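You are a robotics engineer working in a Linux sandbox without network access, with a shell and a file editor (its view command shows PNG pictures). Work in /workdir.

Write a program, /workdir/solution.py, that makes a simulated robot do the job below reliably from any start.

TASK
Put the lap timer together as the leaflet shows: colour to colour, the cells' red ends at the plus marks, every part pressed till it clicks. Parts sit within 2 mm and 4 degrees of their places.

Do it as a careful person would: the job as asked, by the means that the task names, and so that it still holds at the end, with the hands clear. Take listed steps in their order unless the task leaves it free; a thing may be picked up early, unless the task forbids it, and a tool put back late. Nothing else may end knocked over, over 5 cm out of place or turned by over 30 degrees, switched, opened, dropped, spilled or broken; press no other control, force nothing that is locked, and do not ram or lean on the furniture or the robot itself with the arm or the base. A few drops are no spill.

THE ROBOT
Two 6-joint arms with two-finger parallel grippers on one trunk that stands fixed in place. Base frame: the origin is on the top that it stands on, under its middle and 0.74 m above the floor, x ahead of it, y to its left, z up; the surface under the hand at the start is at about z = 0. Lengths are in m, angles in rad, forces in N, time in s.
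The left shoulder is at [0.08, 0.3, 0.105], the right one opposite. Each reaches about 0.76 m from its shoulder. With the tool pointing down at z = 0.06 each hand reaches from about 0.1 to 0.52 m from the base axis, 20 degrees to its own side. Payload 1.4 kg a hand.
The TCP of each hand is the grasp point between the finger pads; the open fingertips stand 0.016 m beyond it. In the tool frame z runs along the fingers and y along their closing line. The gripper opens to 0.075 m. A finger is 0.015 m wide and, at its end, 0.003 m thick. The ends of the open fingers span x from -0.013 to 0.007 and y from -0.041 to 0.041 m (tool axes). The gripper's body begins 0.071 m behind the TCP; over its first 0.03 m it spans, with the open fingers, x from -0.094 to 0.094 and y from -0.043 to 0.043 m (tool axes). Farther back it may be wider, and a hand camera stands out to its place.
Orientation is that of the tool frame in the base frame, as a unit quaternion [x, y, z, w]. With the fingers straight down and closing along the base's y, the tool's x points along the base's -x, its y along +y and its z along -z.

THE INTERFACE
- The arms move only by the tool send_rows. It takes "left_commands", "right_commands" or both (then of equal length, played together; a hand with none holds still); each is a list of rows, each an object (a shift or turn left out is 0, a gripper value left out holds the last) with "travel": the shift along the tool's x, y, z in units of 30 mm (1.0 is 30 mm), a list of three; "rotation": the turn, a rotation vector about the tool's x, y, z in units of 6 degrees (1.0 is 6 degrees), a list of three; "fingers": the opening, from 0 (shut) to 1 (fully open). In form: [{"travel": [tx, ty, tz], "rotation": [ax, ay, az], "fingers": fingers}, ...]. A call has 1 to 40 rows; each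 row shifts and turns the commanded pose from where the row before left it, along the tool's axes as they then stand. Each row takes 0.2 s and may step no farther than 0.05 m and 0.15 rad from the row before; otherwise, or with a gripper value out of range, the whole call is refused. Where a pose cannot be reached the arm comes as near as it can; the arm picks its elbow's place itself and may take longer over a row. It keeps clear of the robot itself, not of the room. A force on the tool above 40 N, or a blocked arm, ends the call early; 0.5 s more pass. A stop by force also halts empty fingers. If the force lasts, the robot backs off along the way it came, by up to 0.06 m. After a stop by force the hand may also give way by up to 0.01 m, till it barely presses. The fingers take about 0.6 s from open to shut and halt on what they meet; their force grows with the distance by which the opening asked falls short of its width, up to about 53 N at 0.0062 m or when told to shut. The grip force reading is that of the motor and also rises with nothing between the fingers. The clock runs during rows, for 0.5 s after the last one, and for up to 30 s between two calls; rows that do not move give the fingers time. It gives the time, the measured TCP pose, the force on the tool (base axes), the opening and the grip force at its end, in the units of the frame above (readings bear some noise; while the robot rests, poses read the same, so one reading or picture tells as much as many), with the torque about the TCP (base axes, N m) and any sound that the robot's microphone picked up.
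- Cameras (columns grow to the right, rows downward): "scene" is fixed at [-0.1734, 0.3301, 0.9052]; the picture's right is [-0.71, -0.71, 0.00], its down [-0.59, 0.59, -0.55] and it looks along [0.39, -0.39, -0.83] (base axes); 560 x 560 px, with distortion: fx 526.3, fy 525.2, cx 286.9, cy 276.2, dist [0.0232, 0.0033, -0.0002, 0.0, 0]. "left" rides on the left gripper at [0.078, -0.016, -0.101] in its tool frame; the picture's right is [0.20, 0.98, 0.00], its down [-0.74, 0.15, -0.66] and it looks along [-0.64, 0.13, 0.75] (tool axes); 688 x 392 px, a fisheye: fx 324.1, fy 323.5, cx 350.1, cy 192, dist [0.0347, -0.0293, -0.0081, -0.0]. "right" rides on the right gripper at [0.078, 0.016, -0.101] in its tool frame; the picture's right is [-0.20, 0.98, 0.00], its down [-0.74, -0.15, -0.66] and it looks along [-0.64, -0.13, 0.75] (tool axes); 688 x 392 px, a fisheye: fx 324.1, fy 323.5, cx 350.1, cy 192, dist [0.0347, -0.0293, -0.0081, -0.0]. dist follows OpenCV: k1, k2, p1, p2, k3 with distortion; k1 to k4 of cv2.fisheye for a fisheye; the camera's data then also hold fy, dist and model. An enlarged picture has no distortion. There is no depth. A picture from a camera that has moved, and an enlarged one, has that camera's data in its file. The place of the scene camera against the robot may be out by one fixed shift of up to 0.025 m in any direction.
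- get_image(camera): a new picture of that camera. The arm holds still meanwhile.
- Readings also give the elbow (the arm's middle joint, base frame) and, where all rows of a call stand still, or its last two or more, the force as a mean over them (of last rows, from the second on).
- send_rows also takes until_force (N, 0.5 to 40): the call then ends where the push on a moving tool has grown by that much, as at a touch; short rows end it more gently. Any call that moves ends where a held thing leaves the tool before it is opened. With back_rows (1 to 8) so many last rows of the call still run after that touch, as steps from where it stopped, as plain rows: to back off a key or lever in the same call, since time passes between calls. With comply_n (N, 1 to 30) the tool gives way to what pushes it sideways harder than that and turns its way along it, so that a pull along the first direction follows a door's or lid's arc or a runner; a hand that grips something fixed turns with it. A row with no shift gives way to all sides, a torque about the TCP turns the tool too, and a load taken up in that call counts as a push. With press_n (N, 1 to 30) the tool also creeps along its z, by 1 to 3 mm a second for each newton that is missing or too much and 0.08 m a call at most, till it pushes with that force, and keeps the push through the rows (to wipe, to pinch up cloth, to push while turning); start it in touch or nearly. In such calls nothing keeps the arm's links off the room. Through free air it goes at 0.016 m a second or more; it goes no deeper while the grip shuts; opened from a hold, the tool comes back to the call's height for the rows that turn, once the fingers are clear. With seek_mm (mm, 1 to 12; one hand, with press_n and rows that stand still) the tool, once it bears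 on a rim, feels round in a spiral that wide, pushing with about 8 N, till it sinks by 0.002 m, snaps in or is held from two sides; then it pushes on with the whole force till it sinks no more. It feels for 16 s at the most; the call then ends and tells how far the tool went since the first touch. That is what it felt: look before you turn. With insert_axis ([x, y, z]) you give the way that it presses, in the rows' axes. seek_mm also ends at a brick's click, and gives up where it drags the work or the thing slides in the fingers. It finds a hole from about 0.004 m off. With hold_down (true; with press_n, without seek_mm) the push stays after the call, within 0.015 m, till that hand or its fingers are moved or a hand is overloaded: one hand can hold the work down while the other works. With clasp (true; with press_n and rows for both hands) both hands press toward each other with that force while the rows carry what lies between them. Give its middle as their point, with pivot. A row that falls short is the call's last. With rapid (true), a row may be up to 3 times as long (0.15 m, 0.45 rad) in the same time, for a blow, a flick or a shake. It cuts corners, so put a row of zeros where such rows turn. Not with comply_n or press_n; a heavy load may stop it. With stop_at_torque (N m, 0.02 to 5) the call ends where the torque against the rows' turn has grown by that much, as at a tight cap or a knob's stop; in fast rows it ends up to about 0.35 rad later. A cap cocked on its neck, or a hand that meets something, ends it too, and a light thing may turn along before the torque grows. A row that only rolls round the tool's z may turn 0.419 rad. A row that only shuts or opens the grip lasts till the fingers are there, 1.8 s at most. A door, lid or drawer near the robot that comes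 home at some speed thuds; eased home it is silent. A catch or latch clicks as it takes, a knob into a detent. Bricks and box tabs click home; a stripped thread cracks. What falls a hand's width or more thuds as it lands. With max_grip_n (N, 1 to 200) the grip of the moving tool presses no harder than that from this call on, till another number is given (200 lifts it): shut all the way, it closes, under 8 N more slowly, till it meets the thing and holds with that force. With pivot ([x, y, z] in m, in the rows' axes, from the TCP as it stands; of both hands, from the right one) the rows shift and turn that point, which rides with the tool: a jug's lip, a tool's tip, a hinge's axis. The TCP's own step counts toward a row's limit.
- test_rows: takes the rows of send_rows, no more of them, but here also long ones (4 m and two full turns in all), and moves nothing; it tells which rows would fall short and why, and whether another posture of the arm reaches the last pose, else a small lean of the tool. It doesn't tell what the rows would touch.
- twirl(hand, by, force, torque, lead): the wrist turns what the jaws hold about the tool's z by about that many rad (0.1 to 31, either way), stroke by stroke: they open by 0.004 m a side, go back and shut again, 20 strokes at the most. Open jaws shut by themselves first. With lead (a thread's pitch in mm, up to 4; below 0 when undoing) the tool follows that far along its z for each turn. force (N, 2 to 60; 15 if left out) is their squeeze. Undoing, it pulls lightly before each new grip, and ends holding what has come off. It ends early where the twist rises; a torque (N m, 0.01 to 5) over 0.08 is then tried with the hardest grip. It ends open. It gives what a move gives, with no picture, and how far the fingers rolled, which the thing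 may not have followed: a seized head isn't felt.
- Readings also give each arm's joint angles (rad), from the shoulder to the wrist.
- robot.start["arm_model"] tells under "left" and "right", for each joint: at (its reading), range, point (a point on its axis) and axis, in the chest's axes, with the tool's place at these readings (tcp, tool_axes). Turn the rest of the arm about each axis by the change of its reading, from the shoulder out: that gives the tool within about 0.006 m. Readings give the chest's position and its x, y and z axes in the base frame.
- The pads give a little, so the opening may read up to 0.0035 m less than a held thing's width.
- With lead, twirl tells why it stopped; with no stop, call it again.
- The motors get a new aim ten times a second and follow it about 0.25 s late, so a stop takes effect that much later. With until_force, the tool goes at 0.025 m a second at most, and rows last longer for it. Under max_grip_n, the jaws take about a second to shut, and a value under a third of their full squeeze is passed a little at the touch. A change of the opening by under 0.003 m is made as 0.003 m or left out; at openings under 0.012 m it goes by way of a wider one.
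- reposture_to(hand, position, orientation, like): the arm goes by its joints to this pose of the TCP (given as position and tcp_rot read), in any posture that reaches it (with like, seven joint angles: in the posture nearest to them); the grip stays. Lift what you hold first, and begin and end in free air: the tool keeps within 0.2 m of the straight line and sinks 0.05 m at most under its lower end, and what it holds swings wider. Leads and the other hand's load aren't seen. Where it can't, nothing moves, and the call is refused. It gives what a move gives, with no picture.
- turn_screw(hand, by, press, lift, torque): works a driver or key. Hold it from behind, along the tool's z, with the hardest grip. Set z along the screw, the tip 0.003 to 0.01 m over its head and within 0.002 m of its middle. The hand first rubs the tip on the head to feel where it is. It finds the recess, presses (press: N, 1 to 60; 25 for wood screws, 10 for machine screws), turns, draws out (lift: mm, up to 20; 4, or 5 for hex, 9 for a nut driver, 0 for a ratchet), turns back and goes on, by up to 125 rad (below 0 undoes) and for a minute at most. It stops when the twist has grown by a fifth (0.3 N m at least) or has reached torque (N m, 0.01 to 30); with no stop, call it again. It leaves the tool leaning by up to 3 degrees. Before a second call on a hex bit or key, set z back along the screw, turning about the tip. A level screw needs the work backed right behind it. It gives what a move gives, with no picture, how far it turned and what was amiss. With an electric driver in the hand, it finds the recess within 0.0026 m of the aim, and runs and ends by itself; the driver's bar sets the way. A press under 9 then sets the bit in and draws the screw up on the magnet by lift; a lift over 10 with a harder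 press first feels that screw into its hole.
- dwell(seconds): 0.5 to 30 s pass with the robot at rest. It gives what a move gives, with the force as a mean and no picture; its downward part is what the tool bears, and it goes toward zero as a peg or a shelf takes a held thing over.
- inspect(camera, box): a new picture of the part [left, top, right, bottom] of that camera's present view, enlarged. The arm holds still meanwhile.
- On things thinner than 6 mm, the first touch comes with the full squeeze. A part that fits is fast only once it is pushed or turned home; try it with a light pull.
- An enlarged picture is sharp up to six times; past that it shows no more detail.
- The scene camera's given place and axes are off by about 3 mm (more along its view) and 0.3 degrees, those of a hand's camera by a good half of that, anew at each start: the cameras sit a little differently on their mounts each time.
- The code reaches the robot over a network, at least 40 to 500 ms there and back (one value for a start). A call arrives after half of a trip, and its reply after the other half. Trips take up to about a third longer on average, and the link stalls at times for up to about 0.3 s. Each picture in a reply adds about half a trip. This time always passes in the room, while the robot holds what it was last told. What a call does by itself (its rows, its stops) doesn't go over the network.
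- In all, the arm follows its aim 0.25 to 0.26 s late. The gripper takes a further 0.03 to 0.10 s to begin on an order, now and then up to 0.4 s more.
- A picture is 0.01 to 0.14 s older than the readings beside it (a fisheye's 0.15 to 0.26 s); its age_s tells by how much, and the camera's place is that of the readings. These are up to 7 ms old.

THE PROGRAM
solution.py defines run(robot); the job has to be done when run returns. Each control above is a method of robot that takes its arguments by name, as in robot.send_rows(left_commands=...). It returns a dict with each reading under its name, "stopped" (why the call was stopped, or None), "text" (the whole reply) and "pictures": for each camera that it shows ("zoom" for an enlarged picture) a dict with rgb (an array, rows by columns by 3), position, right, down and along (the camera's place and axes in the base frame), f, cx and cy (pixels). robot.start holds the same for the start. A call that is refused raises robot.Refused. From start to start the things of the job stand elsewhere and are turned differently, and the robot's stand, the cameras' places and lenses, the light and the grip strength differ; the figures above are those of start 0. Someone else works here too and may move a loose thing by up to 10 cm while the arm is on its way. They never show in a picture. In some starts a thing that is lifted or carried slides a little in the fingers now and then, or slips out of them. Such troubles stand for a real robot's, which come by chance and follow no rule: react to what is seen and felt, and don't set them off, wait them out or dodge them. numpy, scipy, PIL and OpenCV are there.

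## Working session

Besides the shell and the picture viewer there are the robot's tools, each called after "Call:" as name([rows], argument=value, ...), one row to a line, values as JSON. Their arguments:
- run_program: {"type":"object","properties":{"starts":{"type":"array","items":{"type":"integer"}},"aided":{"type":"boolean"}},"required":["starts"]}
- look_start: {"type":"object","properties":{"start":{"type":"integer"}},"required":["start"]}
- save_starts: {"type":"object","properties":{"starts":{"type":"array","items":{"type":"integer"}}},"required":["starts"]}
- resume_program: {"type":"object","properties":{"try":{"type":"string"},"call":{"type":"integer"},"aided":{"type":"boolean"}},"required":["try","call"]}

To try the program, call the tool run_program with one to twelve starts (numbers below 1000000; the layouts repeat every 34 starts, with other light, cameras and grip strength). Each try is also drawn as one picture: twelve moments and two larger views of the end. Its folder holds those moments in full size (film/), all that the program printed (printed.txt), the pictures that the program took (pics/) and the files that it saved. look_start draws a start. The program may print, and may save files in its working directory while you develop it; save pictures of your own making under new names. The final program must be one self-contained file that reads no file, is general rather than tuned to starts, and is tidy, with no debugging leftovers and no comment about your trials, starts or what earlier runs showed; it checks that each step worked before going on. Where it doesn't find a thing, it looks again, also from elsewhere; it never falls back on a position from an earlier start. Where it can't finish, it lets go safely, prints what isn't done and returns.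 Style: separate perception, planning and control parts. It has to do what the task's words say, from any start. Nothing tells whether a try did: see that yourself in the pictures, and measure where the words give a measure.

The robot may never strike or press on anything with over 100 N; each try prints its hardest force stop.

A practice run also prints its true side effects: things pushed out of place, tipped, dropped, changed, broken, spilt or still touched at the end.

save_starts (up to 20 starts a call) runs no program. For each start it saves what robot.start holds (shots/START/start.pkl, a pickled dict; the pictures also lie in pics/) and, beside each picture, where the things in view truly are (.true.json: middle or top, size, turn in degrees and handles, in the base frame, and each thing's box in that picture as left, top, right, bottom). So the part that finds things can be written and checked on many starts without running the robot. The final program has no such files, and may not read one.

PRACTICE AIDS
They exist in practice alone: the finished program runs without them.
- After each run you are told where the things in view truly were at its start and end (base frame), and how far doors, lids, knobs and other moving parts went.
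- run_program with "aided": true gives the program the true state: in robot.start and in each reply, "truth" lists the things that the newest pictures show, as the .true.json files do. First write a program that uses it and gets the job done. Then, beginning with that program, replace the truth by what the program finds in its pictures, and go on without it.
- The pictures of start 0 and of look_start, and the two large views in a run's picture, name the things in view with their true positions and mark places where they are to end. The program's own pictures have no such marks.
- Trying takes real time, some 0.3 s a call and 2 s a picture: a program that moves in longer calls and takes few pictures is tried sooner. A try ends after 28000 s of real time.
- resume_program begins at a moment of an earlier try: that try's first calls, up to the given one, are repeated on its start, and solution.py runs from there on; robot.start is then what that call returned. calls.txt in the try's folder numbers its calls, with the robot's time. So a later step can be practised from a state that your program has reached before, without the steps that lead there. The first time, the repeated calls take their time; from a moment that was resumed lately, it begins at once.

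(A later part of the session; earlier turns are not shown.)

```bash
cd /workdir && cat src/d_vision.py
```

```text
# ======================================================================================
# Perception: pictures, and the fitting of shapes to them
# ======================================================================================

TABLE_TINT = np.array([1.0, 0.815, 0.59], np.float32)


def likeness(hsv, colour):
    """How well (0 to 1) HSV values agree with a colour, given as an index or an array of them."""
    h, s, v = np.moveaxis(hsv, -1, 0)
    margins = []
    for table in (COLOUR_TABLE, GLARE_TABLE):
        hue, spread, low_s, high_s, low_v, high_v = np.moveaxis(table[colour], -1, 0)
        off_hue = np.abs((h - hue + 180) % 360 - 180) * np.where(low_s > 0, 1, np.clip((s - 0.12) / 0.18, 0, 1))
        margins.append(np.minimum.reduce([(spread - off_hue) / 8, (s - low_s) / 0.14, (high_s - s) / 0.14,
                                          (v - low_v) / 0.08, (high_v - v) / 0.2]))
    return np.clip(0.5 + np.maximum(*margins), 0, 1)


def table_tone(rgb):
    """The usual colour of the table's wood in a picture, or None if little of it shows."""
    pixels = np.ascontiguousarray(rgb[::4, ::4], np.float32)
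    h, s, v = np.moveaxis(cv2.cvtColor(pixels, cv2.COLOR_RGB2HSV), -1, 0)
    wood = (h > 20) & (h < 48) & (s > 0.22) & (s < 0.62) & (v > 0.15) & (v < 0.98)
    return np.median(pixels[wood], axis=0) if wood.mean() > 0.03 else None


def camera_pose(picture):
    axes = np.array([picture["right"], picture["down"], picture["along"]], float).T
    return pose_of(Rotation.from_matrix(axes).as_matrix(), picture["position"])


class View:
    """An undistorted picture, the pose of its camera and the things known to stand in the way."""

    def __init__(self, picture, camera, tints, blockers):
        """`tints` lists how the wood looked to this camera so far; the picture's colours are set right by them."""
        rgb = picture["rgb"].astype(np.float32) / 255
        tone = table_tone(rgb)
        if tone is not None:
            tints.append(tone / tone[0])
        level = np.percentile(rgb[::4, ::4], 92) + 0.05 if tone is None else tone[0]
        self.rgb = rgb * (0.7 / level * TABLE_TINT / np.median(tints or [TABLE_TINT], axis=0)).astype(np.float32)
        self.given = camera_pose(picture)
        self.f, self.centre = picture["f"], np.array([picture["cx"], picture["cy"]])
        self.size = np.array(self.rgb.shape[1::-1])
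        self.camera, self.blockers = camera, list(blockers)
        self._blurred = {}

    @property
    def eye(self):
        return self.camera[:3, 3]

    def blurred(self, sigma):
        if sigma not in self._blurred:
            self._blurred[sigma] = cv2.GaussianBlur(self.rgb, (0, 0), sigma)
        return self._blurred[sigma]

    def hsv(self):
        if "hsv" not in self._blurred:
            self._blurred["hsv"] = cv2.cvtColor(self.blurred(1.0), cv2.COLOR_RGB2HSV)
        return self._blurred["hsv"]

    def mask(self, colour):
        return likeness(self.hsv(), COLOUR_INDEX[colour])

    def project(self, points):
        local = (np.asarray(points) - self.eye) @ self.camera[:3, :3]
        return local[..., :2] / np.maximum(local[..., 2:], 1e-3) * self.f + self.centre

    def rays(self, pixels):
        flat = (np.asarray(pixels, float) - self.centre) / self.f
        return unit(np.concatenate([flat, np.ones_like(flat[..., :1])], -1) @ self.camera[:3, :3].T)

    def on_level(self, pixels, height):
        rays = self.rays(pixels)
        return self.eye + rays * ((height - self.eye[2]) / np.minimum(rays[..., 2:], -1e-3))

    def shows(self, pixels, margin=0):
        return np.all((pixels >= margin) & (pixels <= self.size - 1 - margin), axis=-1)

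    def sample(self, image, pixels):
        """An image's values at pixels; naught outside the picture."""
        columns, rows = np.moveaxis(np.clip(pixels + 0.5, 0, self.size - 1).astype(int), -1, 0)
        return (image[rows, columns].T * self.shows(pixels).T).T

    def scale(self, points):
        """Pixels per metre at points."""
        return self.f / np.maximum((points - self.eye) @ self.camera[:3, 2], 0.02)

    def first_hit(self, things, rays):
        """Depth, thing number, solid number and colour of what each ray meets first."""
        depth = np.full(len(rays), np.inf)
        thing, solid, colour = (np.full(len(rays), value) for value in (-1, -1, ANY))
        for number, (shape, pose) in enumerate(things):
            d, s = shape.cast(carry(inverse(pose), self.eye), rays @ pose[:3, :3])
            closer = d < depth
            if closer.any():
                depth[closer], thing[closer], solid[closer] = d[closer], number, s[closer]
                colour[closer] = shape.tints(pose, self.eye, rays[closer], d[closer], s[closer])
        return depth, thing, solid, colour

    def cover(self, things, margin=0):
        """The pixels that these things take up, widened by so many pixels."""
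        covered = np.zeros(self.size[::-1], np.uint8)
        for shape, pose in things:
            for solid in shape.solids:
                points = carry(pose, solid.points)
                if ((points - self.eye) @ self.camera[:3, 2]).max() > 0.03:
                    outline = cv2.convexHull(np.clip(self.project(points), -2e4, 2e4).astype(np.int32))
                    cv2.fillConvexPoly(covered, outline, 1)
        return cv2.dilate(covered, np.ones((2 * int(margin) + 1,) * 2, np.uint8)) > 0


class Outline:
    """The edges of a shape that a view should show, with the colours expected on both sides."""

    def __init__(self, view, shape, pose, others=(), count=260):
        self.view = view
        scale = view.scale(carry(pose, shape.middle))
        spacing = max(3.0, 14 * min(shape.radius * scale, 450) / count) / scale
        points, tangents, owner, crease = shape.contour(carry(inverse(pose), view.eye), spacing)
        self.points, self.tangents, self.spacing = points, tangents, spacing
        pixels, normals = self.place(pose)
        framed = view.shows(pixels, 4)
        self.keep(framed)
        pixels, normals, owner, crease = pixels[framed], normals[framed], owner[framed], crease[framed]
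        things = [(shape, pose), *others, *view.blockers]
        distance = np.linalg.norm(carry(pose, self.points) - view.eye, axis=1)
        bevel = np.array([s.bevel for s in shape.solids])[owner]
        step = (np.maximum(1.5, (0.25 * MM + 0.45 * bevel) * view.f / distance))[:, None] * normals
        hits = view.first_hit(things, view.rays(np.vstack([pixels - step, pixels + step])))
        depth, thing, solid, colours = (column.reshape(2, -1) for column in hits)
        own = (thing == 0) & (solid == owner)
        covered = (~own & (depth < distance - 1.5 * MM - 6 * np.linalg.norm(step, axis=1) * distance / view.f)).any(0)
        contrast = (SHADED[colours[0]] != SHADED[colours[1]]) | (thing < 0).any(0)
        distinct = np.where(crease, own.all(0), own.any(0) & contrast)
        self.colours, self.crease, self.owner = colours.T, crease, owner
        self.keep(distinct & ~covered, "colours", "crease", "owner")

    def keep(self, chosen, *more):
        for name in ("points", "tangents", *more):
            setattr(self, name, getattr(self, name)[chosen])

    def place(self, pose):
        pixels = self.view.project(carry(pose, self.points))
        ahead = unit(self.view.project(carry(pose, self.points + 0.1 * MM * self.tangents)) - pixels)
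        return pixels, ahead[:, ::-1] * (1, -1)

    def response(self, pixels, normals, offsets, stride):
        """How much the picture looks like the expected edge at these offsets along the normals."""
        image = self.view.blurred(0.8 * stride)
        spots = pixels[:, None] + offsets[None, :, None] * normals[:, None]
        sideways = 1.5 * stride * normals[:, None, ::-1] * (1, -1)
        profile = sum(cv2.remap(image, (spots + k * sideways).astype(np.float32), None, cv2.INTER_LINEAR,
                                borderMode=cv2.BORDER_REPLICATE) for k in (-1, 0, 1)) / 3
        hsv = cv2.cvtColor(profile, cv2.COLOR_RGB2HSV)
        tone = np.sqrt(profile + 0.02)
        slope = tone[:, 4:-2] - tone[:, 2:-4]
        slope = np.linalg.norm(slope - 0.6 * slope.mean(2, keepdims=True), axis=2)
        first, second = (likeness(hsv, self.colours[:, k, None]) for k in (0, 1))
        agree = (0.05 + first[:, :-6]) * (0.05 + second[:, 6:])
        change = np.maximum(first[:, :-6] - first[:, 6:], second[:, 6:] - second[:, :-6])
        vague = self.crease | (COLOUR_TABLE[self.colours, 5] - COLOUR_TABLE[self.colours, 4] > 2.9).all(1)
        gate = agree * np.where(vague[:, None], 0.7, 0.25 + 0.75 * np.clip(change, 0, 1))
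        return slope, gate

    def match(self, pose, reach):
        """For each edge point: the pixel of the best edge within reach, its normal and a weight."""
        pixels, normals = self.place(pose)
        stride = 1 if reach <= 10 else 2 if reach <= 24 else 4
        half = int(np.ceil(reach / stride)) + 1
        offsets = np.arange(-half - 3, half + 4) * float(stride)
        slope, gate = self.response(pixels, normals, offsets, stride)
        offsets = offsets[3:-3]
        peak = np.zeros(slope.shape, bool)
        peak[:, 1:-1] = (slope[:, 1:-1] >= slope[:, :-2]) & (slope[:, 1:-1] > slope[:, 2:])
        merit = np.where(peak, gate * slope / (slope + 0.03), 0)
        best = np.clip(np.argmax(merit * np.exp(-0.7 * (offsets / reach) ** 2), axis=1), 1, len(offsets) - 2)
        rows = np.arange(len(best))
        before, at, after = (slope[rows, best + k] for k in (-1, 0, 1))
        fine = np.clip(0.5 * (before - after) / np.minimum(before - 2 * at + after, -1e-6), -0.5, 0.5)
        found = pixels + (offsets[best] + fine * stride)[:, None] * normals
        return found, normals, np.clip(merit[rows, best] / 0.4, 0, 1) ** 2

    def equations(self, pose, found, normals):
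        """Misfits in pixels, and how they change with a twist of the pose."""
        view = self.view
        arms = self.points @ pose[:3, :3].T
        local = (arms + pose[:3, 3] - view.eye) @ view.camera[:3, :3]
        flat = local[:, :2] / local[:, 2:]
        gradient = np.column_stack([normals, -np.sum(normals * flat, 1)]) * (view.f / local[:, 2:])
        gradient = gradient @ view.camera[:3, :3].T
        misfit = np.sum(normals * (found - flat * view.f - view.centre), 1)
        return misfit, np.hstack([gradient, np.cross(arms, gradient)])


def stiffness(shifts, turns, axes=np.eye(3), about=np.zeros(3)):
    """Information matrix of a belief that is uncertain by these mm and degrees along the axes.

    The shifts hold for the point that lies `about` from the origin of the pose."""
    to_point = np.eye(6)
    to_point[:3, 3:] = np.cross(np.eye(3), about).T
    spread = np.r_[np.broadcast_to(shifts, 3) * MM, np.broadcast_to(turns, 3) * DEG]
    root = (np.kron(np.eye(2), axes.T) / spread[:, None]) @ to_point
    return root.T @ root


class Fit:
    """A shape's pose, refined on the edges of one or more views from a guess and a prior belief."""

    def __init__(self, views, shape, guess, belief, reach=12, prior=None, others=(), count=260):
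        prior = guess if prior is None else prior
        self.pose, self.quality, self.count, self.extent = guess, 0.0, 0, 0.0
        self.information, self.outlines = np.zeros((6, 6)), []
        reaches = [reach]
        while reaches[-1] > 3.1:
            reaches.append(max(3.0, reaches[-1] * 0.6))
        for stage, reach in enumerate(reaches + [3.0]):
            if stage % 2 == 0:
                self.outlines = [o for o in (Outline(v, shape, self.pose, others, count) for v in views)
                                 if len(o.points) > 5]
            if not self.outlines:
                return
            matches = [o.match(self.pose, reach) for o in self.outlines]
            trust = np.concatenate([m[2] * np.where(o.crease, 0.4, 1) for o, m in zip(self.outlines, matches)])
            for _ in range(3):
                parts = [o.equations(self.pose, *m[:2]) for o, m in zip(self.outlines, matches)]
                misfit, jacobian = (np.concatenate(column) for column in zip(*parts))
                noise = max(1.0, reach / 3)
                weight = trust / (1 + (misfit / noise) ** 2) ** 2 / (2.5 * noise) ** 2
                self.information = jacobian.T @ (weight[:, None] * jacobian)
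                pull = jacobian.T @ (weight * misfit) - belief @ difference(self.pose, prior)
                self.pose = nudged(self.pose, np.linalg.solve(self.information + belief, pull))
        self.misfit, self.trust = misfit, trust
        rim = ~np.concatenate([o.crease for o in self.outlines])
        self.count = int(rim.sum())
        self.extent = sum(o.spacing * np.sum(~o.crease) for o in self.outlines)
        self.quality = float(np.sum((np.sqrt(trust) / (1 + (misfit / 2) ** 4))[rim]) / max(self.count, 1))
        self.covariance = np.linalg.inv(self.information + belief)


VIVID = ("red", "orange", "yellow", "green", "blue", "purple")


def slide_onto(view, shape, pose, reach, others=(), choices=2):
    """Poses, shifted across the line of sight by up to `reach` pixels, at which the colours agree best."""
    outline = Outline(view, shape, pose, others, count=400)
    if len(outline.points) < 10:
        return [pose]
    pixels, normals = outline.place(pose)
    cell, span = 4, int(reach / 4) + 1
    score = np.zeros((2 * span + 1, 2 * span + 1), np.float32)
    for colour in VIVID:
        side = (SHADED[outline.colours] == SHADED[COLOUR_INDEX[colour]]) @ np.array([-1, 1])
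        if np.count_nonzero(side) < 3:
            continue
        mask = cv2.GaussianBlur(cv2.resize(view.mask(colour), None, fx=1 / cell, fy=1 / cell,
                                           interpolation=cv2.INTER_AREA), (0, 0), 1.2)
        template = np.zeros(mask.shape, np.float32)
        for sign, distance in ((1, 3), (-1, -9)):
            spots = ((pixels + side[:, None] * distance * normals)[side != 0] / cell).astype(int)
            np.add.at(template, tuple(np.clip(spots, 0, np.array(mask.shape[::-1]) - 1).T[::-1]), sign)
        score += cv2.matchTemplate(np.pad(mask, span), template, cv2.TM_CCORR)
    offsets = (np.indices(score.shape)[::-1] - span) * cell
    score *= np.exp(-0.3 * np.sum(offsets ** 2, 0) / reach ** 2)
    middle = carry(pose, outline.points.mean(0))
    poses = []
    for _ in range(choices):
        row, column = np.unravel_index(score.argmax(), score.shape)
        if score[row, column] <= 0:
            break
        poses.append(shift(view.camera[:3, :2] @ offsets[:, row, column] / view.scale(middle)) @ pose)
        score[max(row - 5, 0):row + 6, max(column - 5, 0):column + 6] = 0
    return poses or [pose]
```

```bash
cd /workdir && cat src/e_finding.py src/f_calibration.py; cat dev/rec.py dev/xj.py dev/eng.py dev/lg.sh dev/ckl.py dev/sh.py dev/x_common.py
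```

```text
# ======================================================================================
# Perception: finding things in pictures
# ======================================================================================

def blobs(view, colour, hidden, busy=None):
    """Middles (pixels) and areas (square mm) of the patches of one colour, the largest first.

    Where the picture is `busy`, narrow strips of the colour are passed over."""
    mask = ((view.mask(colour) > 0.6) & ~hidden).astype(np.uint8)
    if busy is not None:
        width = int(0.01 * view.scale(view.on_level(view.size / 2, 0.02))) + 1
        closed = cv2.morphologyEx(mask, cv2.MORPH_CLOSE, np.ones((width // 4 + 1,) * 2))
        mask[busy] = cv2.morphologyEx(closed, cv2.MORPH_OPEN, cv2.getStructuringElement(2, (width, width)))[busy]
    _, _, boxes, middles = cv2.connectedComponentsWithStats(mask)
    spots = view.on_level(middles[1:], 0.015)
    areas = boxes[1:, 4] * ((spots - view.eye) @ view.camera[:3, 2] / view.f / MM) ** 2
    return [(middles[1 + i], areas[i]) for i in np.argsort(-areas) if boxes[1 + i, 4] > 8]


def find_marked(view, shape, others, levels=(0,), riders=()):
    """The base or the lid, known by its row of four coloured marks; a Fit or None.

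    It stands at one of the levels. Riders are things that it bears, with their poses in its axes."""
    marks = {s.colour: s.points.mean(0) for s in shape.solids if s.colour in SOCKET_X and s.points[0, 1] > 0}
    hidden = view.cover([thing for thing in others if thing[0] is LEAFLET] + view.blockers)
    patches = {colour: np.reshape([pixel for pixel, area in blobs(view, colour, hidden) if 40 < area < 1600][:12], (-1, 2))
               for colour in marks}
    guesses = []
    for level, (a, b) in itertools.product(levels, itertools.combinations(marks, 2)):
        seen = {colour: view.on_level(patches[colour], mark[2] + level) for colour, mark in marks.items()}
        for p, q in itertools.product(seen[a], seen[b]):
            if abs(length(q - p) / length(marks[b] - marks[a]) - 1) < 0.2:
                pose = flat_pose(0, 0, heading(q - p))
                pose[:3, 3] = (p + q) / 2 - carry(pose, (marks[a] + marks[b]) / 2)
                misses = [np.linalg.norm(seen[c] - carry(pose, marks[c]), axis=1).min(initial=1) for c in marks]
                guesses.append((np.exp(-(np.array(misses) / 0.012) ** 2).sum(), pose))
    guesses.sort(key=lambda guess: -guess[0])
    tried = []
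    for _, pose in guesses:
        if len(tried) < 5 and all(length(difference(pose, other) * [1, 1, 1, 0, 0, 0.1]) > 0.008 for other in tried):
            tried.append(pose)
            near = [*others, *((rider, pose @ place) for rider, place in riders)]
            fit = Fit([view], shape, pose, stiffness(15, 8), 0.012 * view.scale(pose[:3, 3]), others=near, count=600)
            if fit.quality > 0.6 and fit.count > 120 and agreement(view, shape, fit.pose, near)[0] > 0.6:
                return fit
    return None


def agreement(view, shape, pose, others):
    """How well the picture has a shape's colours where it shows, the area of that (square mm), and its share."""
    pixels = view.project(carry(pose, shape.points))
    low, high = np.clip([pixels.min(0), pixels.max(0)], -view.size, 2 * view.size)
    grid = np.stack(np.meshgrid(*np.linspace(low, high, 44).T), -1).reshape(-1, 2)
    rays = view.rays(grid)
    whole = np.isfinite(view.first_hit([(shape, pose)], rays)[0])
    grid, rays = grid[whole & view.shows(grid)], rays[whole & view.shows(grid)]
    _, thing, _, colours = view.first_hit([(shape, pose), *others, *view.blockers], rays)
    telling = (thing == 0) & (colours != ANY)
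    likes = likeness(view.sample(view.hsv(), grid[telling]), colours[telling])
    area = np.prod((high - low) / 43) / (view.scale(carry(pose, shape.middle)) * MM) ** 2
    return likes.sum() / max(len(likes), 1), area * len(likes), np.sum(thing == 0) / max(whole.sum(), 1)


def find_leaflet(views, others):
    """The leaflet, known by its pale printed sheet with wood before its foot; a pose or None."""
    def on_sheet(xs, heights):
        return [(x, -96.5 + 0.5 * s, 2 + 0.866 * s) for x in xs for s in heights]

    along = np.linspace(-195, 195, 9)
    probes = (on_sheet(along, (15, 70, 140, 210, 270)), on_sheet((-235, 235), (40, 100, 160, 220, 280)),
              [(x, -112, 0) for x in np.linspace(-220, 220, 14)])
    grid = itertools.product(np.arange(0.4, 0.9, 0.012), np.arange(-0.5, 0.5, 0.015), np.arange(-114, -65, 6) * DEG)
    x, y, angle = np.array(list(grid)).T
    poses = spins(2, angle)
    poses[:, 0, 3], poses[:, 1, 3] = x, y
    scores = np.zeros(len(poses))
    for view in views:
        free, wood = ~view.cover([*others, *view.blockers]), view.mask("wood")
        pale = np.minimum(view.mask("white"), 1 - wood)
        grain = np.abs(view.blurred(0.8) - view.blurred(2.4)).mean(2) * cv2.erode(1 - wood, np.ones((5, 5))) * free
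        printed = np.minimum(cv2.GaussianBlur(pale, (0, 0), 2), cv2.GaussianBlur(grain, (0, 0), 8) / 0.01)
        for points, mask in zip(probes, (2 * (printed - 0.5), 0.5 * (0.5 - printed), wood - 0.6)):
            pixels = view.project(carry(poses, np.array(points) * MM))
            scores += view.sample(mask * free, pixels).mean(1)
    fit = Fit(views, LEAFLET, poses[scores.argmax()], stiffness((20, 20, 3), (1, 1, 5)), 20, others=others)
    return fit.pose if scores.max() > 0.5 and fit.quality > 0.25 else None


class RidgeMap:
    """A plan of the table that shows where there are sharp edges in the wood, as a mean over many views."""

    CELL = 2 * MM
    SPOTS = np.stack(np.meshgrid(np.arange(-0.1, 0.7, CELL), np.arange(-0.8, 0.8, CELL), 0.005, indexing="ij"), -1)[:, :, 0]

    def __init__(self):
        self.sums, self.counts = np.zeros((2, *self.SPOTS.shape[:2]), np.float32)

    def add(self, view, things):
        scale = view.scale(view.on_level(view.size / 2, 0)) * MM
        light = np.log(view.rgb.mean(2) + 0.03)
        fine, coarse = (cv2.GaussianBlur(light, (0, 0), max(width, width * scale / 1.6)) for width in (0.75, 2))
        h, s, v = np.moveaxis(view.hsv(), -1, 0)
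        wood = (h > 18) & (h < 48) & (s > 0.2) & (s < 0.72) & (v > 0.12) & ~view.cover(things + view.blockers, 3)
        wood = cv2.erode(wood.astype(np.uint8), np.ones((2 * int(3 * scale) + 1,) * 2))
        pixels = view.project(self.SPOTS)
        seen = view.sample(wood, pixels) * (view.scale(self.SPOTS) > 1 / MM)
        self.sums += seen * view.sample(np.minimum(cv2.dilate(np.abs(fine - coarse), np.ones((3, 3))) / 0.06, 1), pixels)
        self.counts += seen

    def find(self, shape):
        """The pose of a wooden slab with pegs, or None."""
        plan = (self.sums - 0.25 * self.counts) / np.maximum(self.counts, 1)
        half, reach = shape.solids[0].points.max(0)[:2], int(shape.radius / self.CELL) + 8
        spots = (np.indices((2 * reach + 1,) * 2).transpose(1, 2, 0) - reach) * self.CELL
        pegs, padded = np.array([solid.profile[:2] for solid in shape.solids[1:]]), np.pad(plan, reach)
        best, pose = 0.25, None
        for angle in np.arange(0, 180, 2) * DEG:
            local = spots @ turn(angle * Z)[:2, :2]
            off_rim = np.abs((np.abs(local) - half).max(-1))
            edges = np.exp(-(np.minimum(off_rim, np.linalg.norm(local[:, :, None] - pegs, axis=-1).min(-1)) / 0.002) ** 2)
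            plain = np.abs(off_rim - 0.009) < 0.003
            template = (edges / edges.sum() - plain / plain.sum()).astype(np.float32)
            _, score, _, spot = cv2.minMaxLoc(cv2.matchTemplate(padded, template, cv2.TM_CCORR))
            if score > best:
                best, pose = score, flat_pose(*self.SPOTS[spot[::-1]][:2], angle)
        print("   slab", round(best, 2), pose is not None and (pose[:2, 3], heading(pose[:3, 0]) / DEG))
        return pose


def poses_by_colour(view, kind, pixel, hidden, level):
    """Poses in which a part that lies near this pixel would show its colours as they are there, the best first."""
    shape, inner, outer = kind.shape, 21, 42
    cell = shape.radius * view.scale(view.on_level(pixel, level + 0.01)) / 18
    warp = np.column_stack([np.eye(2) * cell, pixel - outer * cell])

    def patch(image):
        return cv2.warpAffine(image, warp, (2 * outer + 1,) * 2, flags=cv2.INTER_LINEAR | cv2.WARP_INVERSE_MAP)

    hsv = cv2.cvtColor(patch(view.blurred(max(1.0, round(cell / 2.5)))), cv2.COLOR_RGB2HSV)
    free = patch((~hidden).astype(np.float32))
    maps = {colour: (likeness(hsv, colour) - 0.45) * free
            for colour in {GREY, *shape.colours, *SHADED[shape.colours]} - {STEEL, ANY}}
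    rays = view.rays(pixel + cell * (np.indices((2 * inner + 1,) * 2)[::-1].reshape(2, -1).T - inner))
    found = []
    for rest in kind.rests:
        for pose in spins(2, evenly(1 if kind.round and abs(rest[2, 2]) > 0.9 else 24)) @ raised(rest, level):
            height = carry(pose, shape.middle)[2]
            pose[:2, 3] += view.on_level(pixel, height)[:2]
            colours = view.first_hit([(shape, pose)], rays)[3].reshape(2 * inner + 1, -1)
            score = sum(cv2.matchTemplate(fitting, (colours == colour).astype(np.float32), cv2.TM_CCORR)
                        for colour, fitting in maps.items() if colour in colours)
            _, best, _, spot = cv2.minMaxLoc(score)
            moved = view.on_level(pixel + cell * (np.array(spot) + inner - outer), height) - view.on_level(pixel, height)
            found.append((best, shift(moved) @ pose))
    return [pose for best, pose in sorted(found, key=lambda entry: -entry[0]) if best > 0]


def support(points, things):
    """The height of the things, or else of the table, under each point."""
    eye = points.mean(0) + 3 * Z
    rays = unit(points - eye)
    depths = [shape.cast(carry(inverse(pose), eye), rays @ pose[:3, :3])[0] for shape, pose in things]
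    return np.maximum(eye[2] + rays[:, 2] * np.min(depths, axis=0, initial=np.inf), 0)


def settled(shape, pose, eye, things):
    """A pose moved along the line of sight till the shape rests on what is under it, if it nearly does."""
    points = carry(pose, np.vstack([shape.points] + [(s.points + s.points[::-1]) / 2 for s in shape.solids]))
    middle = carry(pose, shape.middle)
    points[:, :2] += 3 * MM * unit((middle - points)[:, :2])
    gap = np.min(points[:, 2] - support(points, things))
    return shift(-gap * (middle - eye) / (middle - eye)[2]) @ pose if -7 * MM < gap < 4 * MM else pose


class Sighting:
    """A part fitted to a view, with measures of how well it accounts for what is seen."""

    def __init__(self, view, kind, guess, others, belief=None, reach=0.005):
        middle = guess[:3, :3] @ kind.shape.middle
        if belief is None:
            perched = kind is LID or support(carry(guess, kind.shape.points), others).max() > MM
            belief = stiffness((12, 12, 8 if perched else 3), (12, 12, 15) if perched else (4, 4, 15), about=middle)
        scale = view.scale(guess[:3, 3] + middle)
        self.kind, self.view = kind, view
        self.fit = Fit([view], kind.shape, guess, belief, max(5.0, reach * scale), others=others,
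                       count=600 if kind is LID else 260)
        self.pose = self.fit.pose
        self.fill, area, self.share = agreement(view, kind.shape, self.pose, others)
        self.merit = (self.fill - 0.45) * area + 6 * (self.fit.quality - 0.45) * self.fit.extent / MM
        self.good = self.fit.quality > 0.58 and self.fill > 0.68 and self.share > 0.4 and self.fit.count > 15


def recognise(view, kinds, pixel, others):
    """Sightings of the ways in which a part of these kinds may lie at a pixel."""
    rays = view.rays([pixel])
    depth, number, _, _ = view.first_hit([(shape, raised(pose, 0.012)) for shape, pose in others], rays)
    level = max(view.eye[2] + rays[0, 2] * depth[0] - 0.012, 0) if np.isfinite(depth[0]) else 0
    hidden = view.cover([thing for i, thing in enumerate(others) if not level or i != number[0]] + view.blockers)
    return [Sighting(view, kind, guess, others) for kind in kinds
            for guess in poses_by_colour(view, kind, pixel, hidden, level)[:8 if level else 5]]


def best_of(sightings):
    best = max(sightings, key=lambda sighting: sighting.merit, default=None)
    return best if best and best.good else None


def find_parts(view, kinds, others, grounds, wanted):
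    """Sightings of parts of these kinds, on the table where `wanted` (a test on points) holds or on those
    of the other things that are `grounds`; and the spots of their colours that remain unexplained."""
    found, others, riddles = [], list(others), []
    margin = 0.004 * view.scale(view.on_level(view.size / 2, 0))
    claimed = view.cover([thing for thing in others if thing[0] not in grounds] + view.blockers, margin)
    busy = view.cover([thing for thing in others if thing[0] in grounds], margin)
    patches = [(area, colour, pixel) for colour in sorted({key for kind in kinds for key in kind.keys})
               for pixel, area in blobs(view, colour, claimed, busy)
               if 50 < area < 2000 and wanted(view.on_level(pixel, 0.012))]
    for _, colour, pixel in sorted(patches, key=lambda patch: (patch[1] not in VIVID, -patch[0]))[:20]:
        if not view.sample(view.cover([(s.kind.shape, s.pose) for s in found], 2), pixel):
            sighting = best_of(recognise(view, [kind for kind in SMALL_KINDS if colour in kind.keys], pixel, others))
            if sighting and sighting.share > 0.65:
                found.append(sighting)
                others.append((sighting.kind.shape, sighting.pose))
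            elif colour in VIVID:
                riddles.append(view.on_level(pixel, 0.012))
    return found, riddles


# ======================================================================================
# Perception: where the arms and the cameras truly are
# ======================================================================================

def tool_reading(reply, side):
    return pose_of(Rotation.from_quat(reply[f"{side}_tcp_rot"]).as_matrix(), reply[f"{side}_position"])


class Rig:
    """The errors of the arms' readings and of the cameras' places, learnt from sightings of the timer's base."""

    ARM_SPREAD = np.r_[np.array([0.7, 0.7, 0.7, 4, 1.5, 2.5]) * DEG, [4 * MM] * 3, [0.5 * DEG] * 2,
                       [1.5 * MM] * 3, [0.25 * DEG] * 3]
    SPREAD = np.r_[ARM_SPREAD, ARM_SPREAD, 1, 1, 10]

    def __init__(self, start):
        self.homes = {side: tool_reading(start, side) for side in MIRROR}
        self.given_mounts = {side: inverse(self.homes[side]) @ camera_pose(start["pictures"][side]) for side in MIRROR}
        self.builds, self.mounts, self.sightings = {}, {}, []
        self.adopt(np.zeros(len(self.SPREAD)))

    def adopt(self, values):
        self.values = values
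        for side, own in zip(MIRROR, values[:34].reshape(2, -1)):
            build = Build(side, pose_of(turn([*own[9:11], 0]), foot_of(side)), own[:6])
            build.foot[:3, 3] += (self.homes[side] - build.true_pose(self.homes[side]))[:3, 3] + own[6:9]
            self.builds[side], self.mounts[side] = build, nudged(self.given_mounts[side], own[11:])
        self.base = flat_pose(*values[34:])

    def camera(self, name, given):
        """The true pose of a camera whose pose is given as this."""
        if name == "scene":
            return given
        return self.builds[name].true_pose(given @ inverse(self.given_mounts[name])) @ self.mounts[name]

    def learn(self, name, view, fit):
        """Take in one more sighting of the base, and explain all of them anew."""
        lever = fit.pose[:3, 3] - view.eye
        wobble = stiffness(0.6, 0.2, about=-0.6 * lever)
        weight = np.linalg.cholesky(np.linalg.inv(fit.covariance + np.linalg.inv(wobble))).T
        if not self.sightings:
            self.values[34:] = *fit.pose[:2, 3], heading(fit.pose[:3, 0])
        self.sightings.append((name, view.given, inverse(view.camera) @ fit.pose, weight))
        found = least_squares(self.misfits, self.values / self.SPREAD, loss="soft_l1", f_scale=2.5, max_nfev=12)
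        self.adopt(found.x * self.SPREAD)

    def misfits(self, scaled):
        self.adopt(scaled * self.SPREAD)
        return np.concatenate([scaled] + [weight @ difference(self.camera(name, given) @ seen, self.base)
                                          for name, given, seen, weight in self.sightings])

    def sighted(self, name):
        return sum(sighting[0] == name for sighting in self.sightings)
# executed in the namespace of the program: records views, prints calls
import pickle as _pk,time as _time,os as _os,json as _json
_LOG=[];_STATE={}
import re as _re,builtins as _b
_print=_b.print
def print(*a,**k):
    with open('log.txt','a') as f: _print('[%d]'%_STATE.get('n',0),*a,file=f)
    if a and isinstance(a[0],str) and a[0].startswith(('Not done','Done','RESULT')): _print(*a)

def _clean(r): return {k:v for k,v in r.items() if k not in('pictures','truth','arm_model','text')}
def _shp(s):
    return s
_call=Link.call
def _rec_call(self,control,**a):
    r=_call(self,control,**a);_STATE['n']=_STATE.get('n',0)+1;_STATE['last']=r
    extra=[l for l in r['text'].splitlines() if not l.startswith(('time_s','left_','right_','chest','left joints','right joints','truth','every row','head pan','stops so far','{','[',' ')) and control not in('inspect','get_image')]
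    extra=[e.replace('the force on the tool changed by as much as was asked','FORCE').split('; the commanded pose now')[0] for e in extra];extra=[e for e in extra if not (e.endswith('FORCE') and len(extra)==1)]
    if extra: print('   %s: %s'%(control,' | '.join(_re.sub(r'(, \d+){3,}','..',e)[:200] for e in extra[:4])))
    return r
Link.call=_rec_call
_view=Worker.view
def _rec_view(self,name,middle,radius):
    v=_view(self,name,middle,radius);r=_STATE['last'];p=r['pictures']['zoom']
    v.n=_STATE['n']
    rec=dict(n=v.n,name=name,p={k:x for k,x in p.items() if k!='rgb'},readings=_clean(self.link.readings),values=self.rig.values.copy(),truth=r.get('truth'),middle=np.array(middle),radius=radius,
      tag=_STATE.get('tag'),base=self.bench.base,table=self.bench.table,fixtures={n:self.bench.fixtures[globals()[n]] for n in('LEAFLET','PEG_BLOCK','CELL_REST') if globals()[n] in self.bench.fixtures},
      parts=[(q.pose,q.state) for q in self.bench.parts],loads={s:l and (self.bench.parts.index(l.part),l.in_hand,l.width) for s,l in self.loads.items()})
    with open('views.pkl','ab') as f: _pk.dump(rec,f)
    return v
Worker.view=_rec_view
def save_start(robot):
    _pk.dump({k:v for k,v in robot.start.items()},open('start.pkl','wb'))

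_NAMED={}
def _named():
    if not _NAMED:
        for n in('BASE','LEAFLET','PEG_BLOCK','CELL_REST'): _NAMED[n]=globals()[n]
        for k in SMALL_KINDS+[LID]: _NAMED[k.name]=k;_NAMED[k.name+' shape']=k.shape
    return _NAMED
def checkpoint(job,robot):
    ids={id(v):k for k,v in _named().items()};ids[id(robot)]='robot'
    class P(_pk.Pickler):
        def persistent_id(s,o): return ids.get(id(o)) or ('class:'+o.__name__ if isinstance(o,type) and globals().get(o.__name__) is o and o.__module__==Bench.__module__ else None)
    _os.makedirs('ck',exist_ok=True)
    with open('ck/%d.pkl'%_STATE['n'],'wb') as f: P(f).dump((job,_pk.load(open('start.pkl','rb'))))
def restore(path,robot):
    class U(_pk.Unpickler):
        def persistent_load(s,k): return robot if k=='robot' else globals()[k[6:]] if k.startswith('class:') else _named()[k]
    job,start=U(open(path,'rb')).load();_pk.dump(start,open('start.pkl','wb'));_STATE['n']=int(_os.path.basename(path)[:-4]);return job
_adv=Job.advance
def _advance(self,part):
    checkpoint(self,self.worker.link.robot);_STATE['tag']=part.kind.name+' '+part.state
    print('==',part.kind.name,part.state,'t %.0f cpu %.0f'%(self.worker.link.readings['time_s'],_time.process_time()))
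    if STOP(self,part): raise KeyboardInterrupt
    return _adv(self,part)
Job.advance=_advance
_take_in=Survey.take_in
def _ti(self,view,*k):
    a=set(self.bench.missing());r=_take_in(self,view,*k);b=set(self.bench.missing())
    if a!=b: print('   found',[(p.kind.name,(carry(p.pose,p.kind.shape.middle)*1e3).round().tolist()) for p in a-b],'lost',[p.kind.name for p in b-a])
    return r
Survey.take_in=_ti
STOP=lambda job,part: False
RESUME=None;PATCH=lambda job:None
if _os.path.exists('/workdir/dev/opts.py'): exec(open('/workdir/dev/opts.py').read())
def run(robot):
    import traceback
    try:
        if RESUME: job=restore(RESUME,robot);PATCH(job)
        else:
            save_start(robot);job=Job(robot);job.survey.begin()
        try: job.assemble()
        except Trouble as t: print('RESULT gave up',t)
        job.leave()
    except KeyboardInterrupt: pass
    except Exception: print('RESULT crash',traceback.format_exc()[-1500:])
    print('RESULT',[p.kind.name for p in job.bench.parts if p.state!='seated'],'troubles',sum(p.troubles for p in job.bench.parts),'cpu %.0f'%_time.process_time())
import sys,glob,os,pickle,json,time
sys.path.insert(0,'/workdir')
for _f in sorted(glob.glob('/workdir/src/[a-y]_*.py')): exec(compile(open(_f).read(),_f,'exec'))
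from mont import mont
np.set_printoptions(suppress=True,linewidth=160,precision=3)
def cam_of(p):
    R=np.array([p['right'],p['down'],p['along']]).T
    u,_,v=np.linalg.svd(R);return pose_of(u@v,p['position'])
def tcp_of(last,h): return pose_of(Rotation.from_quat(last[h+'_tcp_rot']).as_matrix(),last[h+'_position'])
def loadrun(d):
    d='/workdir/runs/'+d
    L=pickle.load(open(d+'/log.pkl','rb'));F=sorted(f for f in glob.glob(d+'/pics/*.png') if not os.path.basename(f).startswith('000'))
    assert len(L)==len(F),(len(L),len(F))
    for l,f in zip(L,F): l['p']['rgb']=cv2.imread(f)[:,:,::-1].copy();l['file']=f
    return L
def gains_of(d,c): return white_balance(cv2.imread(f'/workdir/runs/{d}/pics/000_{c}.png')[:,:,::-1])
def canvas(view,s=1):
    im=np.clip(view.rgb*255,0,255).astype(np.uint8)[:,:,::-1].copy()
    return cv2.resize(im,None,fx=s,fy=s,interpolation=cv2.INTER_CUBIC) if s!=1 else im
def draw(im,view,shape,pose,s=1,col=None,others=(),count=400):
    o=Outline(view,shape,pose,others,count)
    if len(o.points)==0: return im
    px,_=o.place(pose);f,n,w=o.match(pose,3)
    for p,ww,cr in zip(px,w,o.crease):
        cv2.circle(im,tuple((((p+.5)*s-.5)*16).astype(int).tolist()),int(16*1.0),col or ((255,255,0) if ww>.3 else (255,0,255)),-1,cv2.LINE_AA,4)
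    return im
class Replay:
    """Recorded views of a run."""
    def __init__(s,d):
        s.d=d=d if d.startswith('/') else '/workdir/runs/'+d;s.start=pickle.load(open(d+'/start.pkl','rb'));s.recs=[]
        with open(d+'/views.pkl','rb') as f:
            while True:
                try: s.recs.append(pickle.load(f))
                except EOFError: break
        s.files=sorted(glob.glob(d+'/pics/*_zoom.png'),key=lambda f:int(os.path.basename(f).split('_')[0]))
        s.tints={c:[] for c in('scene','left','right')};s.layout=int(d.split('start')[-1])%34
    def worker(s,i,values=None):
        r=s.recs[i];b=Bench();w=Worker(s,b);w.link.readings=r['readings'];vv=(r['values'] if values is None else values).copy();w.rig.adopt(np.r_[vv[:34],vv[-3:]])
        b.base=r['base'];b.table=r['table'];b.fixtures={globals()[n]:p for n,p in r['fixtures'].items()}
        for q,(p,st) in zip(b.parts,r['parts']): q.pose,q.state=p,st
        w.loads={k:l and Load(b.parts[l[0]],*l[1:]) for k,l in r['loads'].items()}
        for a in w.arms.values(): a.aim=a.reading()
        return w
    def view(s,i,final=False,w=None):
        r=s.recs[i];w=w or s.worker(i,s.recs[-1]['values'] if final else None);p=dict(r['p']);p['rgb']=cv2.imread(s.files[i])[:,:,::-1].copy()
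        v=View(p,w.rig.camera(r['name'],camera_pose(p)),s.tints[r['name']],w.own_parts(r['name']));v.n=r['n'];v.name=r['name'];return v
    def find(s,n): return int(np.argmin([abs(r["n"]-n) for r in s.recs]))
def label(im,t,y=16,sc=.55):
    cv2.putText(im,t,(3,y),0,sc,(0,0,0),4,cv2.LINE_AA);cv2.putText(im,t,(3,y),0,sc,(255,255,255),1,cv2.LINE_AA);return im
def small(im,n): return cv2.resize(im,(n,n),interpolation=cv2.INTER_AREA)
#!/bin/bash
# compact log: lg.sh run [from-call] [to-call]
awk -v a=${2:-0} -v b=${3:-99999} '{n=substr($1,2,length($1)-2)+0; if(n>=a&&n<=b) print}' /workdir/runs/$1/log.txt | grep -v -E "stops so far[^|]*\| stopped in row [0-9]+ \([a-z]+ hand\): FORCE|stops so far[^|]*$" | sed -e 's/stops so far[^|]*| //' -e 's/  */ /g' -e 's/\[ /[/g' -e 's/ \]/]/g' -e 's/; the commanded pose.*//' | cut -c1-${W:-170}
# load a checkpoint offline: job=ck(run,n)
exec(open('/workdir/dev/eng.py').read())
exec(open('/workdir/src/z_job.py').read())
class _R: pass
def ck(run,n=None):
    d='/workdir/runs/'+run+'/ck/';ns=sorted(int(f[:-4]) for f in os.listdir(d));n=ns[-1] if n is None else max(k for k in ns if k<=n)
    N={k:globals()[k] for k in('BASE','LEAFLET','PEG_BLOCK','CELL_REST')}
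    for k in SMALL_KINDS+[LID]: N[k.name]=k;N[k.name+' shape']=k.shape
    class U(pickle.Unpickler):
        def persistent_load(s,k): return _R() if k=='robot' else globals()[k[6:]] if k.startswith('class:') else N[k]
    return U(open(d+'%d.pkl'%n,'rb')).load()[0]
# show recorded views with the recorded state drawn: sh.py run n1 n2 ... [size]
exec(open('/workdir/dev/eng.py').read())
args=sys.argv[1:];size=600;plain='plain' in args;args=[a for a in args if a!='plain']
if args[-1].startswith('s'): size=int(args.pop()[1:])
ims=[];R=None
for a in args:
    if 'start' in a: R=Replay(a);continue
    i=R.find(int(a));[R.view(j) for j in range(max(0,i-8),i)];w=R.worker(i);v=R.view(i,w=w);s=size/v.size[0];im=canvas(v,s)
    if not plain:
        for sh,p in w.bench.things(): draw(im,v,sh,p,s,others=[t for t in w.bench.things() if t[0] is not sh])
        for k,l in w.loads.items():
            if l: draw(im,v,l.part.kind.shape,w.arms[k].tool()@l.in_hand,s)
    ims.append(label(im,a+' '+v.name))
n=min(len(ims),max(1,1900//size));ims+=[ims[0]*0]*(-len(ims)%n)
cv2.imwrite('/workdir/v/sh.png',np.vstack([np.hstack(ims[k:k+n]) for k in range(0,len(ims),n)]))
exec(open('/workdir/dev/rec.py').read())
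np.set_printoptions(suppress=True,linewidth=160,precision=3)
def tpose(t): return flat_pose(*t['centre'][:2],t['yaw']*DEG)
def tfind(name):
    return [t for t in _STATE['last'].get('truth') or [] if t['name']==name]
```

```bash
cd /workdir && for s in 7 8 32 0; do grep "==" runs/020_start$s/log.txt | sed -n '1p;$p'; done; echo; for s in 7 8 32 0; do echo "start $s"; grep -E "\] +(seat|touch|seek|press) " runs/020_start$s/log.txt | sed -e 's/  */ /g' -e 's/cost.*tool.*\] \[/[/' | awk '/seat/{printf "\n%s %s %s %s:", $1,$3,$4,$5; next} {n=split($0,a,/[][]/); split(a[4],b," "); printf " %s%s z=%s %s;", $2, ($2=="press"?$3:""), b[3], ($NF=="True"?"CLICK":"")}'; echo; done; dev/lg.sh 020_start7 426 450
```

```text
[89] == red receiver loose t 217 cpu 56
[1041] == processor loose t 2208 cpu 479
[98] == red receiver loose t 244 cpu 71
[310] == cell loose t 680 cpu 152
[154] == green receiver loose t 397 cpu 88
[871] == green aerial loose t 2014 cpu 391
[153] == green receiver loose t 353 cpu 94
[455] == cell loose t 937 cpu 220

start 7

[119] red receiver left: touch z=0.3 ; press10 z=-0.9 CLICK;
[176] green receiver left: touch z=-0. ; press10 z=-1. CLICK;
[235] blue receiver left: touch z=0.4 ; press10 z=0.3 ; press16 z=-1.2 CLICK;
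[295] yellow receiver left: touch z=1.3 ; press10 z=0.1 CLICK;
[318] cell left [-0.006: touch z=4.8 ; press10 z=1.1 CLICK;
[346] cell left [-0.172: touch z=5.5 ; press10 z=4.9 ; press16 z=4.7 ; press24 z=4.5 ; press33 z=4. ; press10 z=-0. CLICK;
[428] processor right [-0.172: touch z=0.8 ; press10 z=2. ; press16 z=0.3 ; press24 z=-3.2 ; press33 z=-4.9 ;
start 8

[145] red receiver right: touch z=-0.5 ; press10 z=-1.6 CLICK;
[188] blue receiver right: touch z=0.6 ; press10 z=-0.5 CLICK;
[231] green receiver right: touch z=0.8 ; press10 z=-0.7 CLICK;
[270] yellow receiver right: touch z=3.1 ; seek z=-0.1 ; press10 z=-0.8 CLICK;
[295] cell right [: touch z=5.1 ; press10 z=0.9 CLICK;
start 32

[298] green receiver left: touch z=0.5 ; press10 z=-0.6 CLICK;
[401] red receiver left: touch z=0.5 ; press10 z=-0.7 CLICK;
[465] blue receiver left: touch z=1.8 ; press10 z=0.8 CLICK;
[505] yellow receiver left: touch z=0.7 ; press10 z=-0.7 CLICK;
[530] cell left [: touch z=4.5 ; press10 z=1.4 CLICK;
[558] cell left [-0.003: touch z=5.5 ; press10 z=0.9 CLICK;
[694] processor left [-0.177: touch z=1.1 ; press10 z=0. CLICK;
[726] lid right [-0.335: touch z=3.5 ; seek z=1.1 ; press10 z=0.8 CLICK;
[771] yellow aerial right: touch z=-1.4 ; press10 z=-2. ; press16 z=-4.4 ; press24 z=-14.6 ; press33 z=-10.1 ;
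[838] yellow aerial left: touch z=14.6 ; seek z=10.3 ;
[853] yellow aerial left:
[859] yellow aerial left: touch z=4.3 ; seek z=-0.7 ; press10 z=0.8 CLICK;
start 0

[205] green receiver right: touch z=-2.2 ; press10 z=-3.4 CLICK;
[244] yellow receiver right: touch z=0. ; press10 z=-1.5 CLICK;
[317] red receiver right: touch z=0.8 ; press10 z=-0.3 CLICK;
[363] blue receiver right: touch z=1. ; press10 z=-0.2 CLICK;
[388] cell right [: touch z=4.8 ; press10 z=2.4 CLICK;
[426] in hand 480 q0.59 f0.93 [-0.2 0.1 -0. -0.3 -0.1 0.2]
[426] == processor held t 832 cpu 181
[428] seat processor right cost 0.0 tool [0.267 0.13 0.043] [-0.172 0. -0.985] w 0.036 0.05
[429] in hand 386 q0.50 f0.90 [-4.2 -0.1 4.8 0.2 -3.3 0.3]
[430] timer 0.61 490 [0.3 -0.4 0.3 -0.1 -0.3 -0.1] [0.08 0.16 0.19 0.14 0.25 0.07]
[430] off by [-0. 3.5 -3.4 3.5 0. -0.5]
[432] timer 0.61 524 [-1.3 0.9 0.3 -0.2 -0.4 0.1] [0.08 0.14 0.18 0.13 0.26 0.07]
[432] off by [1.9 1.1 0.7 0.5 0.1 -0.1]
[436] above [1. 1.2 9.8 0.3 -0. -0.3]
[437] touch [0.2 0.2 0.8 0.1 0.1 -0.4] False
[438] press 10 [0.4 0.4 2. 0.4 -0.1 -0.3] False
[439] press 16 [0.3 0.7 0.3 0.4 -0.1 -0.3] False
[440] press 24 [0.6 0.5 -3.2 1.1 -0.4 -0.4] False
[441] press 33 [0.5 -1.2 -4.9 1.9 -0.8 -0.5] False
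[443] == processor placed t 861 cpu 186
[448] examine processor [501, 235, 305, 228, 263, 242, 316, 271, 215] q0.41 f0.99 None
[449] Trouble: the processor is not on its seat
[449] == processor loose t 870 cpu 193
```

```bash
cd /workdir && W=260 dev/lg.sh 020_start0 276 284; W=260 dev/lg.sh 020_start0 400 415; W=260 dev/lg.sh 020_start32 440 448; cat runs/020_start*/log.txt | grep test_rows | sed -e 's/^\[[0-9]*\] *//' -e 's/[0-9.]\+/N/g' | cut -c1-250 | sort | uniq -c | sort -rn | head -12
```

```text
[277] examine red receiver [975, 975, 626, 592, 597, 976] q0.93 f0.97 [1.3 2.8 0.6 0.3 0.3 0.7]
[277] take red receiver right cost 4.0 tool [0.185 0.153 0.019] [0.496 -0.005 -0.868] w 0.034 0.048
[280] send_rows: right hand out of reach, approached as far as the arm can: row 3 (row 3: the arm would meet the robot's body; short by 0.004 m and 0.0 rad)
[281] send_rows: right hand out of reach, approached as far as the arm can: row 1 (row 1: the arm would meet the robot's body; short by 0.005 m and 0.0 rad)
[282] send_rows: right hand out of reach, approached as far as the arm can: row 1 (row 1: the arm would meet the robot's body; short by 0.003 m and 0.0 rad)
[282] sank False [-0.1 0.3 40.2 -0. -0.1 0.2] width 0.0477
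[284] Trouble: the fingers did not get round the red receiver
[284] == red receiver loose t 628 cpu 159
[401] send_rows: heard: snap | stopped in row 4 (right hand): FORCE
[401] press 10 [0.8 -1.5 2.4 -0.3 -0.8 0.2] True
[403] == cell loose t 841 cpu 195
[406] examine cell [1134, 1126, 1129, 41, 578, 579] q0.87 f0.94 [-1.4 -1.7 -1.2 -1. 2.5 0.3]
[406] take cell right cost 0.1 tool [0.078 -0.43 0.02] [-0.027 0. -1.] w 0.018 0.032
[411] send_rows: right hand out of reach, approached as far as the arm can: row 2 (row 2: the arm would meet the robot's body; short by 0.004 m and 0.0 rad)
[411] sank False [0.2 0.2 22. -0. 0. 0.2] width 0.0324
[413] Trouble: the fingers did not get round the cell
[413] == cell loose t 862 cpu 198
[440] in hand 665 q0.89 f0.92 [-0.2 0.2 0.1 0.2 -0.2 0.1]
[440] == blue receiver held t 1074 cpu 241
[442] set down right cost 3.3 tool [0.153 0.14 0.021] [0.5 0. -0.866] up [0. 0. 1.]
[445] send_rows: stopped in row 1 (right hand): the arm was blocked (hand on the robot's body)
[445] Trouble: the right arm was stopped: stopped in row 1 (right hand): the arm was blocked (hand on the robot's body)
[446] send_rows: stopped in row 2 (right hand): the arm was blocked (arm near the robot's body)
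[446] == blue receiver loose t 1089 cpu 244
[447] test_rows: right hand would fall short: row 2.. (row 2: the arm would meet the robot's body; short by 0.015 m and 0.035 rad; another posture of the arm reaches the last pose)
[448] test_rows: right hand would fall short: row 2.. (row 2: the arm would meet the robot's body; short by 0.016 m and 0.035 rad; another posture of the arm reaches the last pose)
     13 test_rows: left hand would fall short: row N (row N: the arm would meet the robot's body; short by N m and N rad; no clear posture reaches the last pose from here; it does with the tool turned by [N
     11 test_rows: right hand would fall short: row N (row N: the arm would meet the robot's body; short by N m and N rad; another posture of the arm reaches the last pose)
      6 test_rows: right hand would fall short: row N (row N: the arm would meet the robot's body; short by N m and N rad; no clear posture reaches the last pose from here; it does with the tool turned by [-N
      6 test_rows: left hand would fall short: row N (row N: the arm would meet the robot's body; short by N m and N rad; no clear posture reaches the last pose from here; it does with the tool turned by [-N
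      5 test_rows: left hand would fall short: row N (row N: the arm would meet the other arm; short by N m and N rad; no clear posture reaches the last pose from here; it does with the tool turned by [N, 
      3 test_rows: left hand would fall short: row N, N (row N: the arm would meet the robot's body; short by N m and N rad; no clear posture reaches the last pose from here; it does with the tool turned by [
      1 test_rows: left hand would fall short: row N, N (row N: the arm would meet the other arm; short by N m and N rad; no clear posture reaches the last pose from here; it does with the tool turned by [N
```

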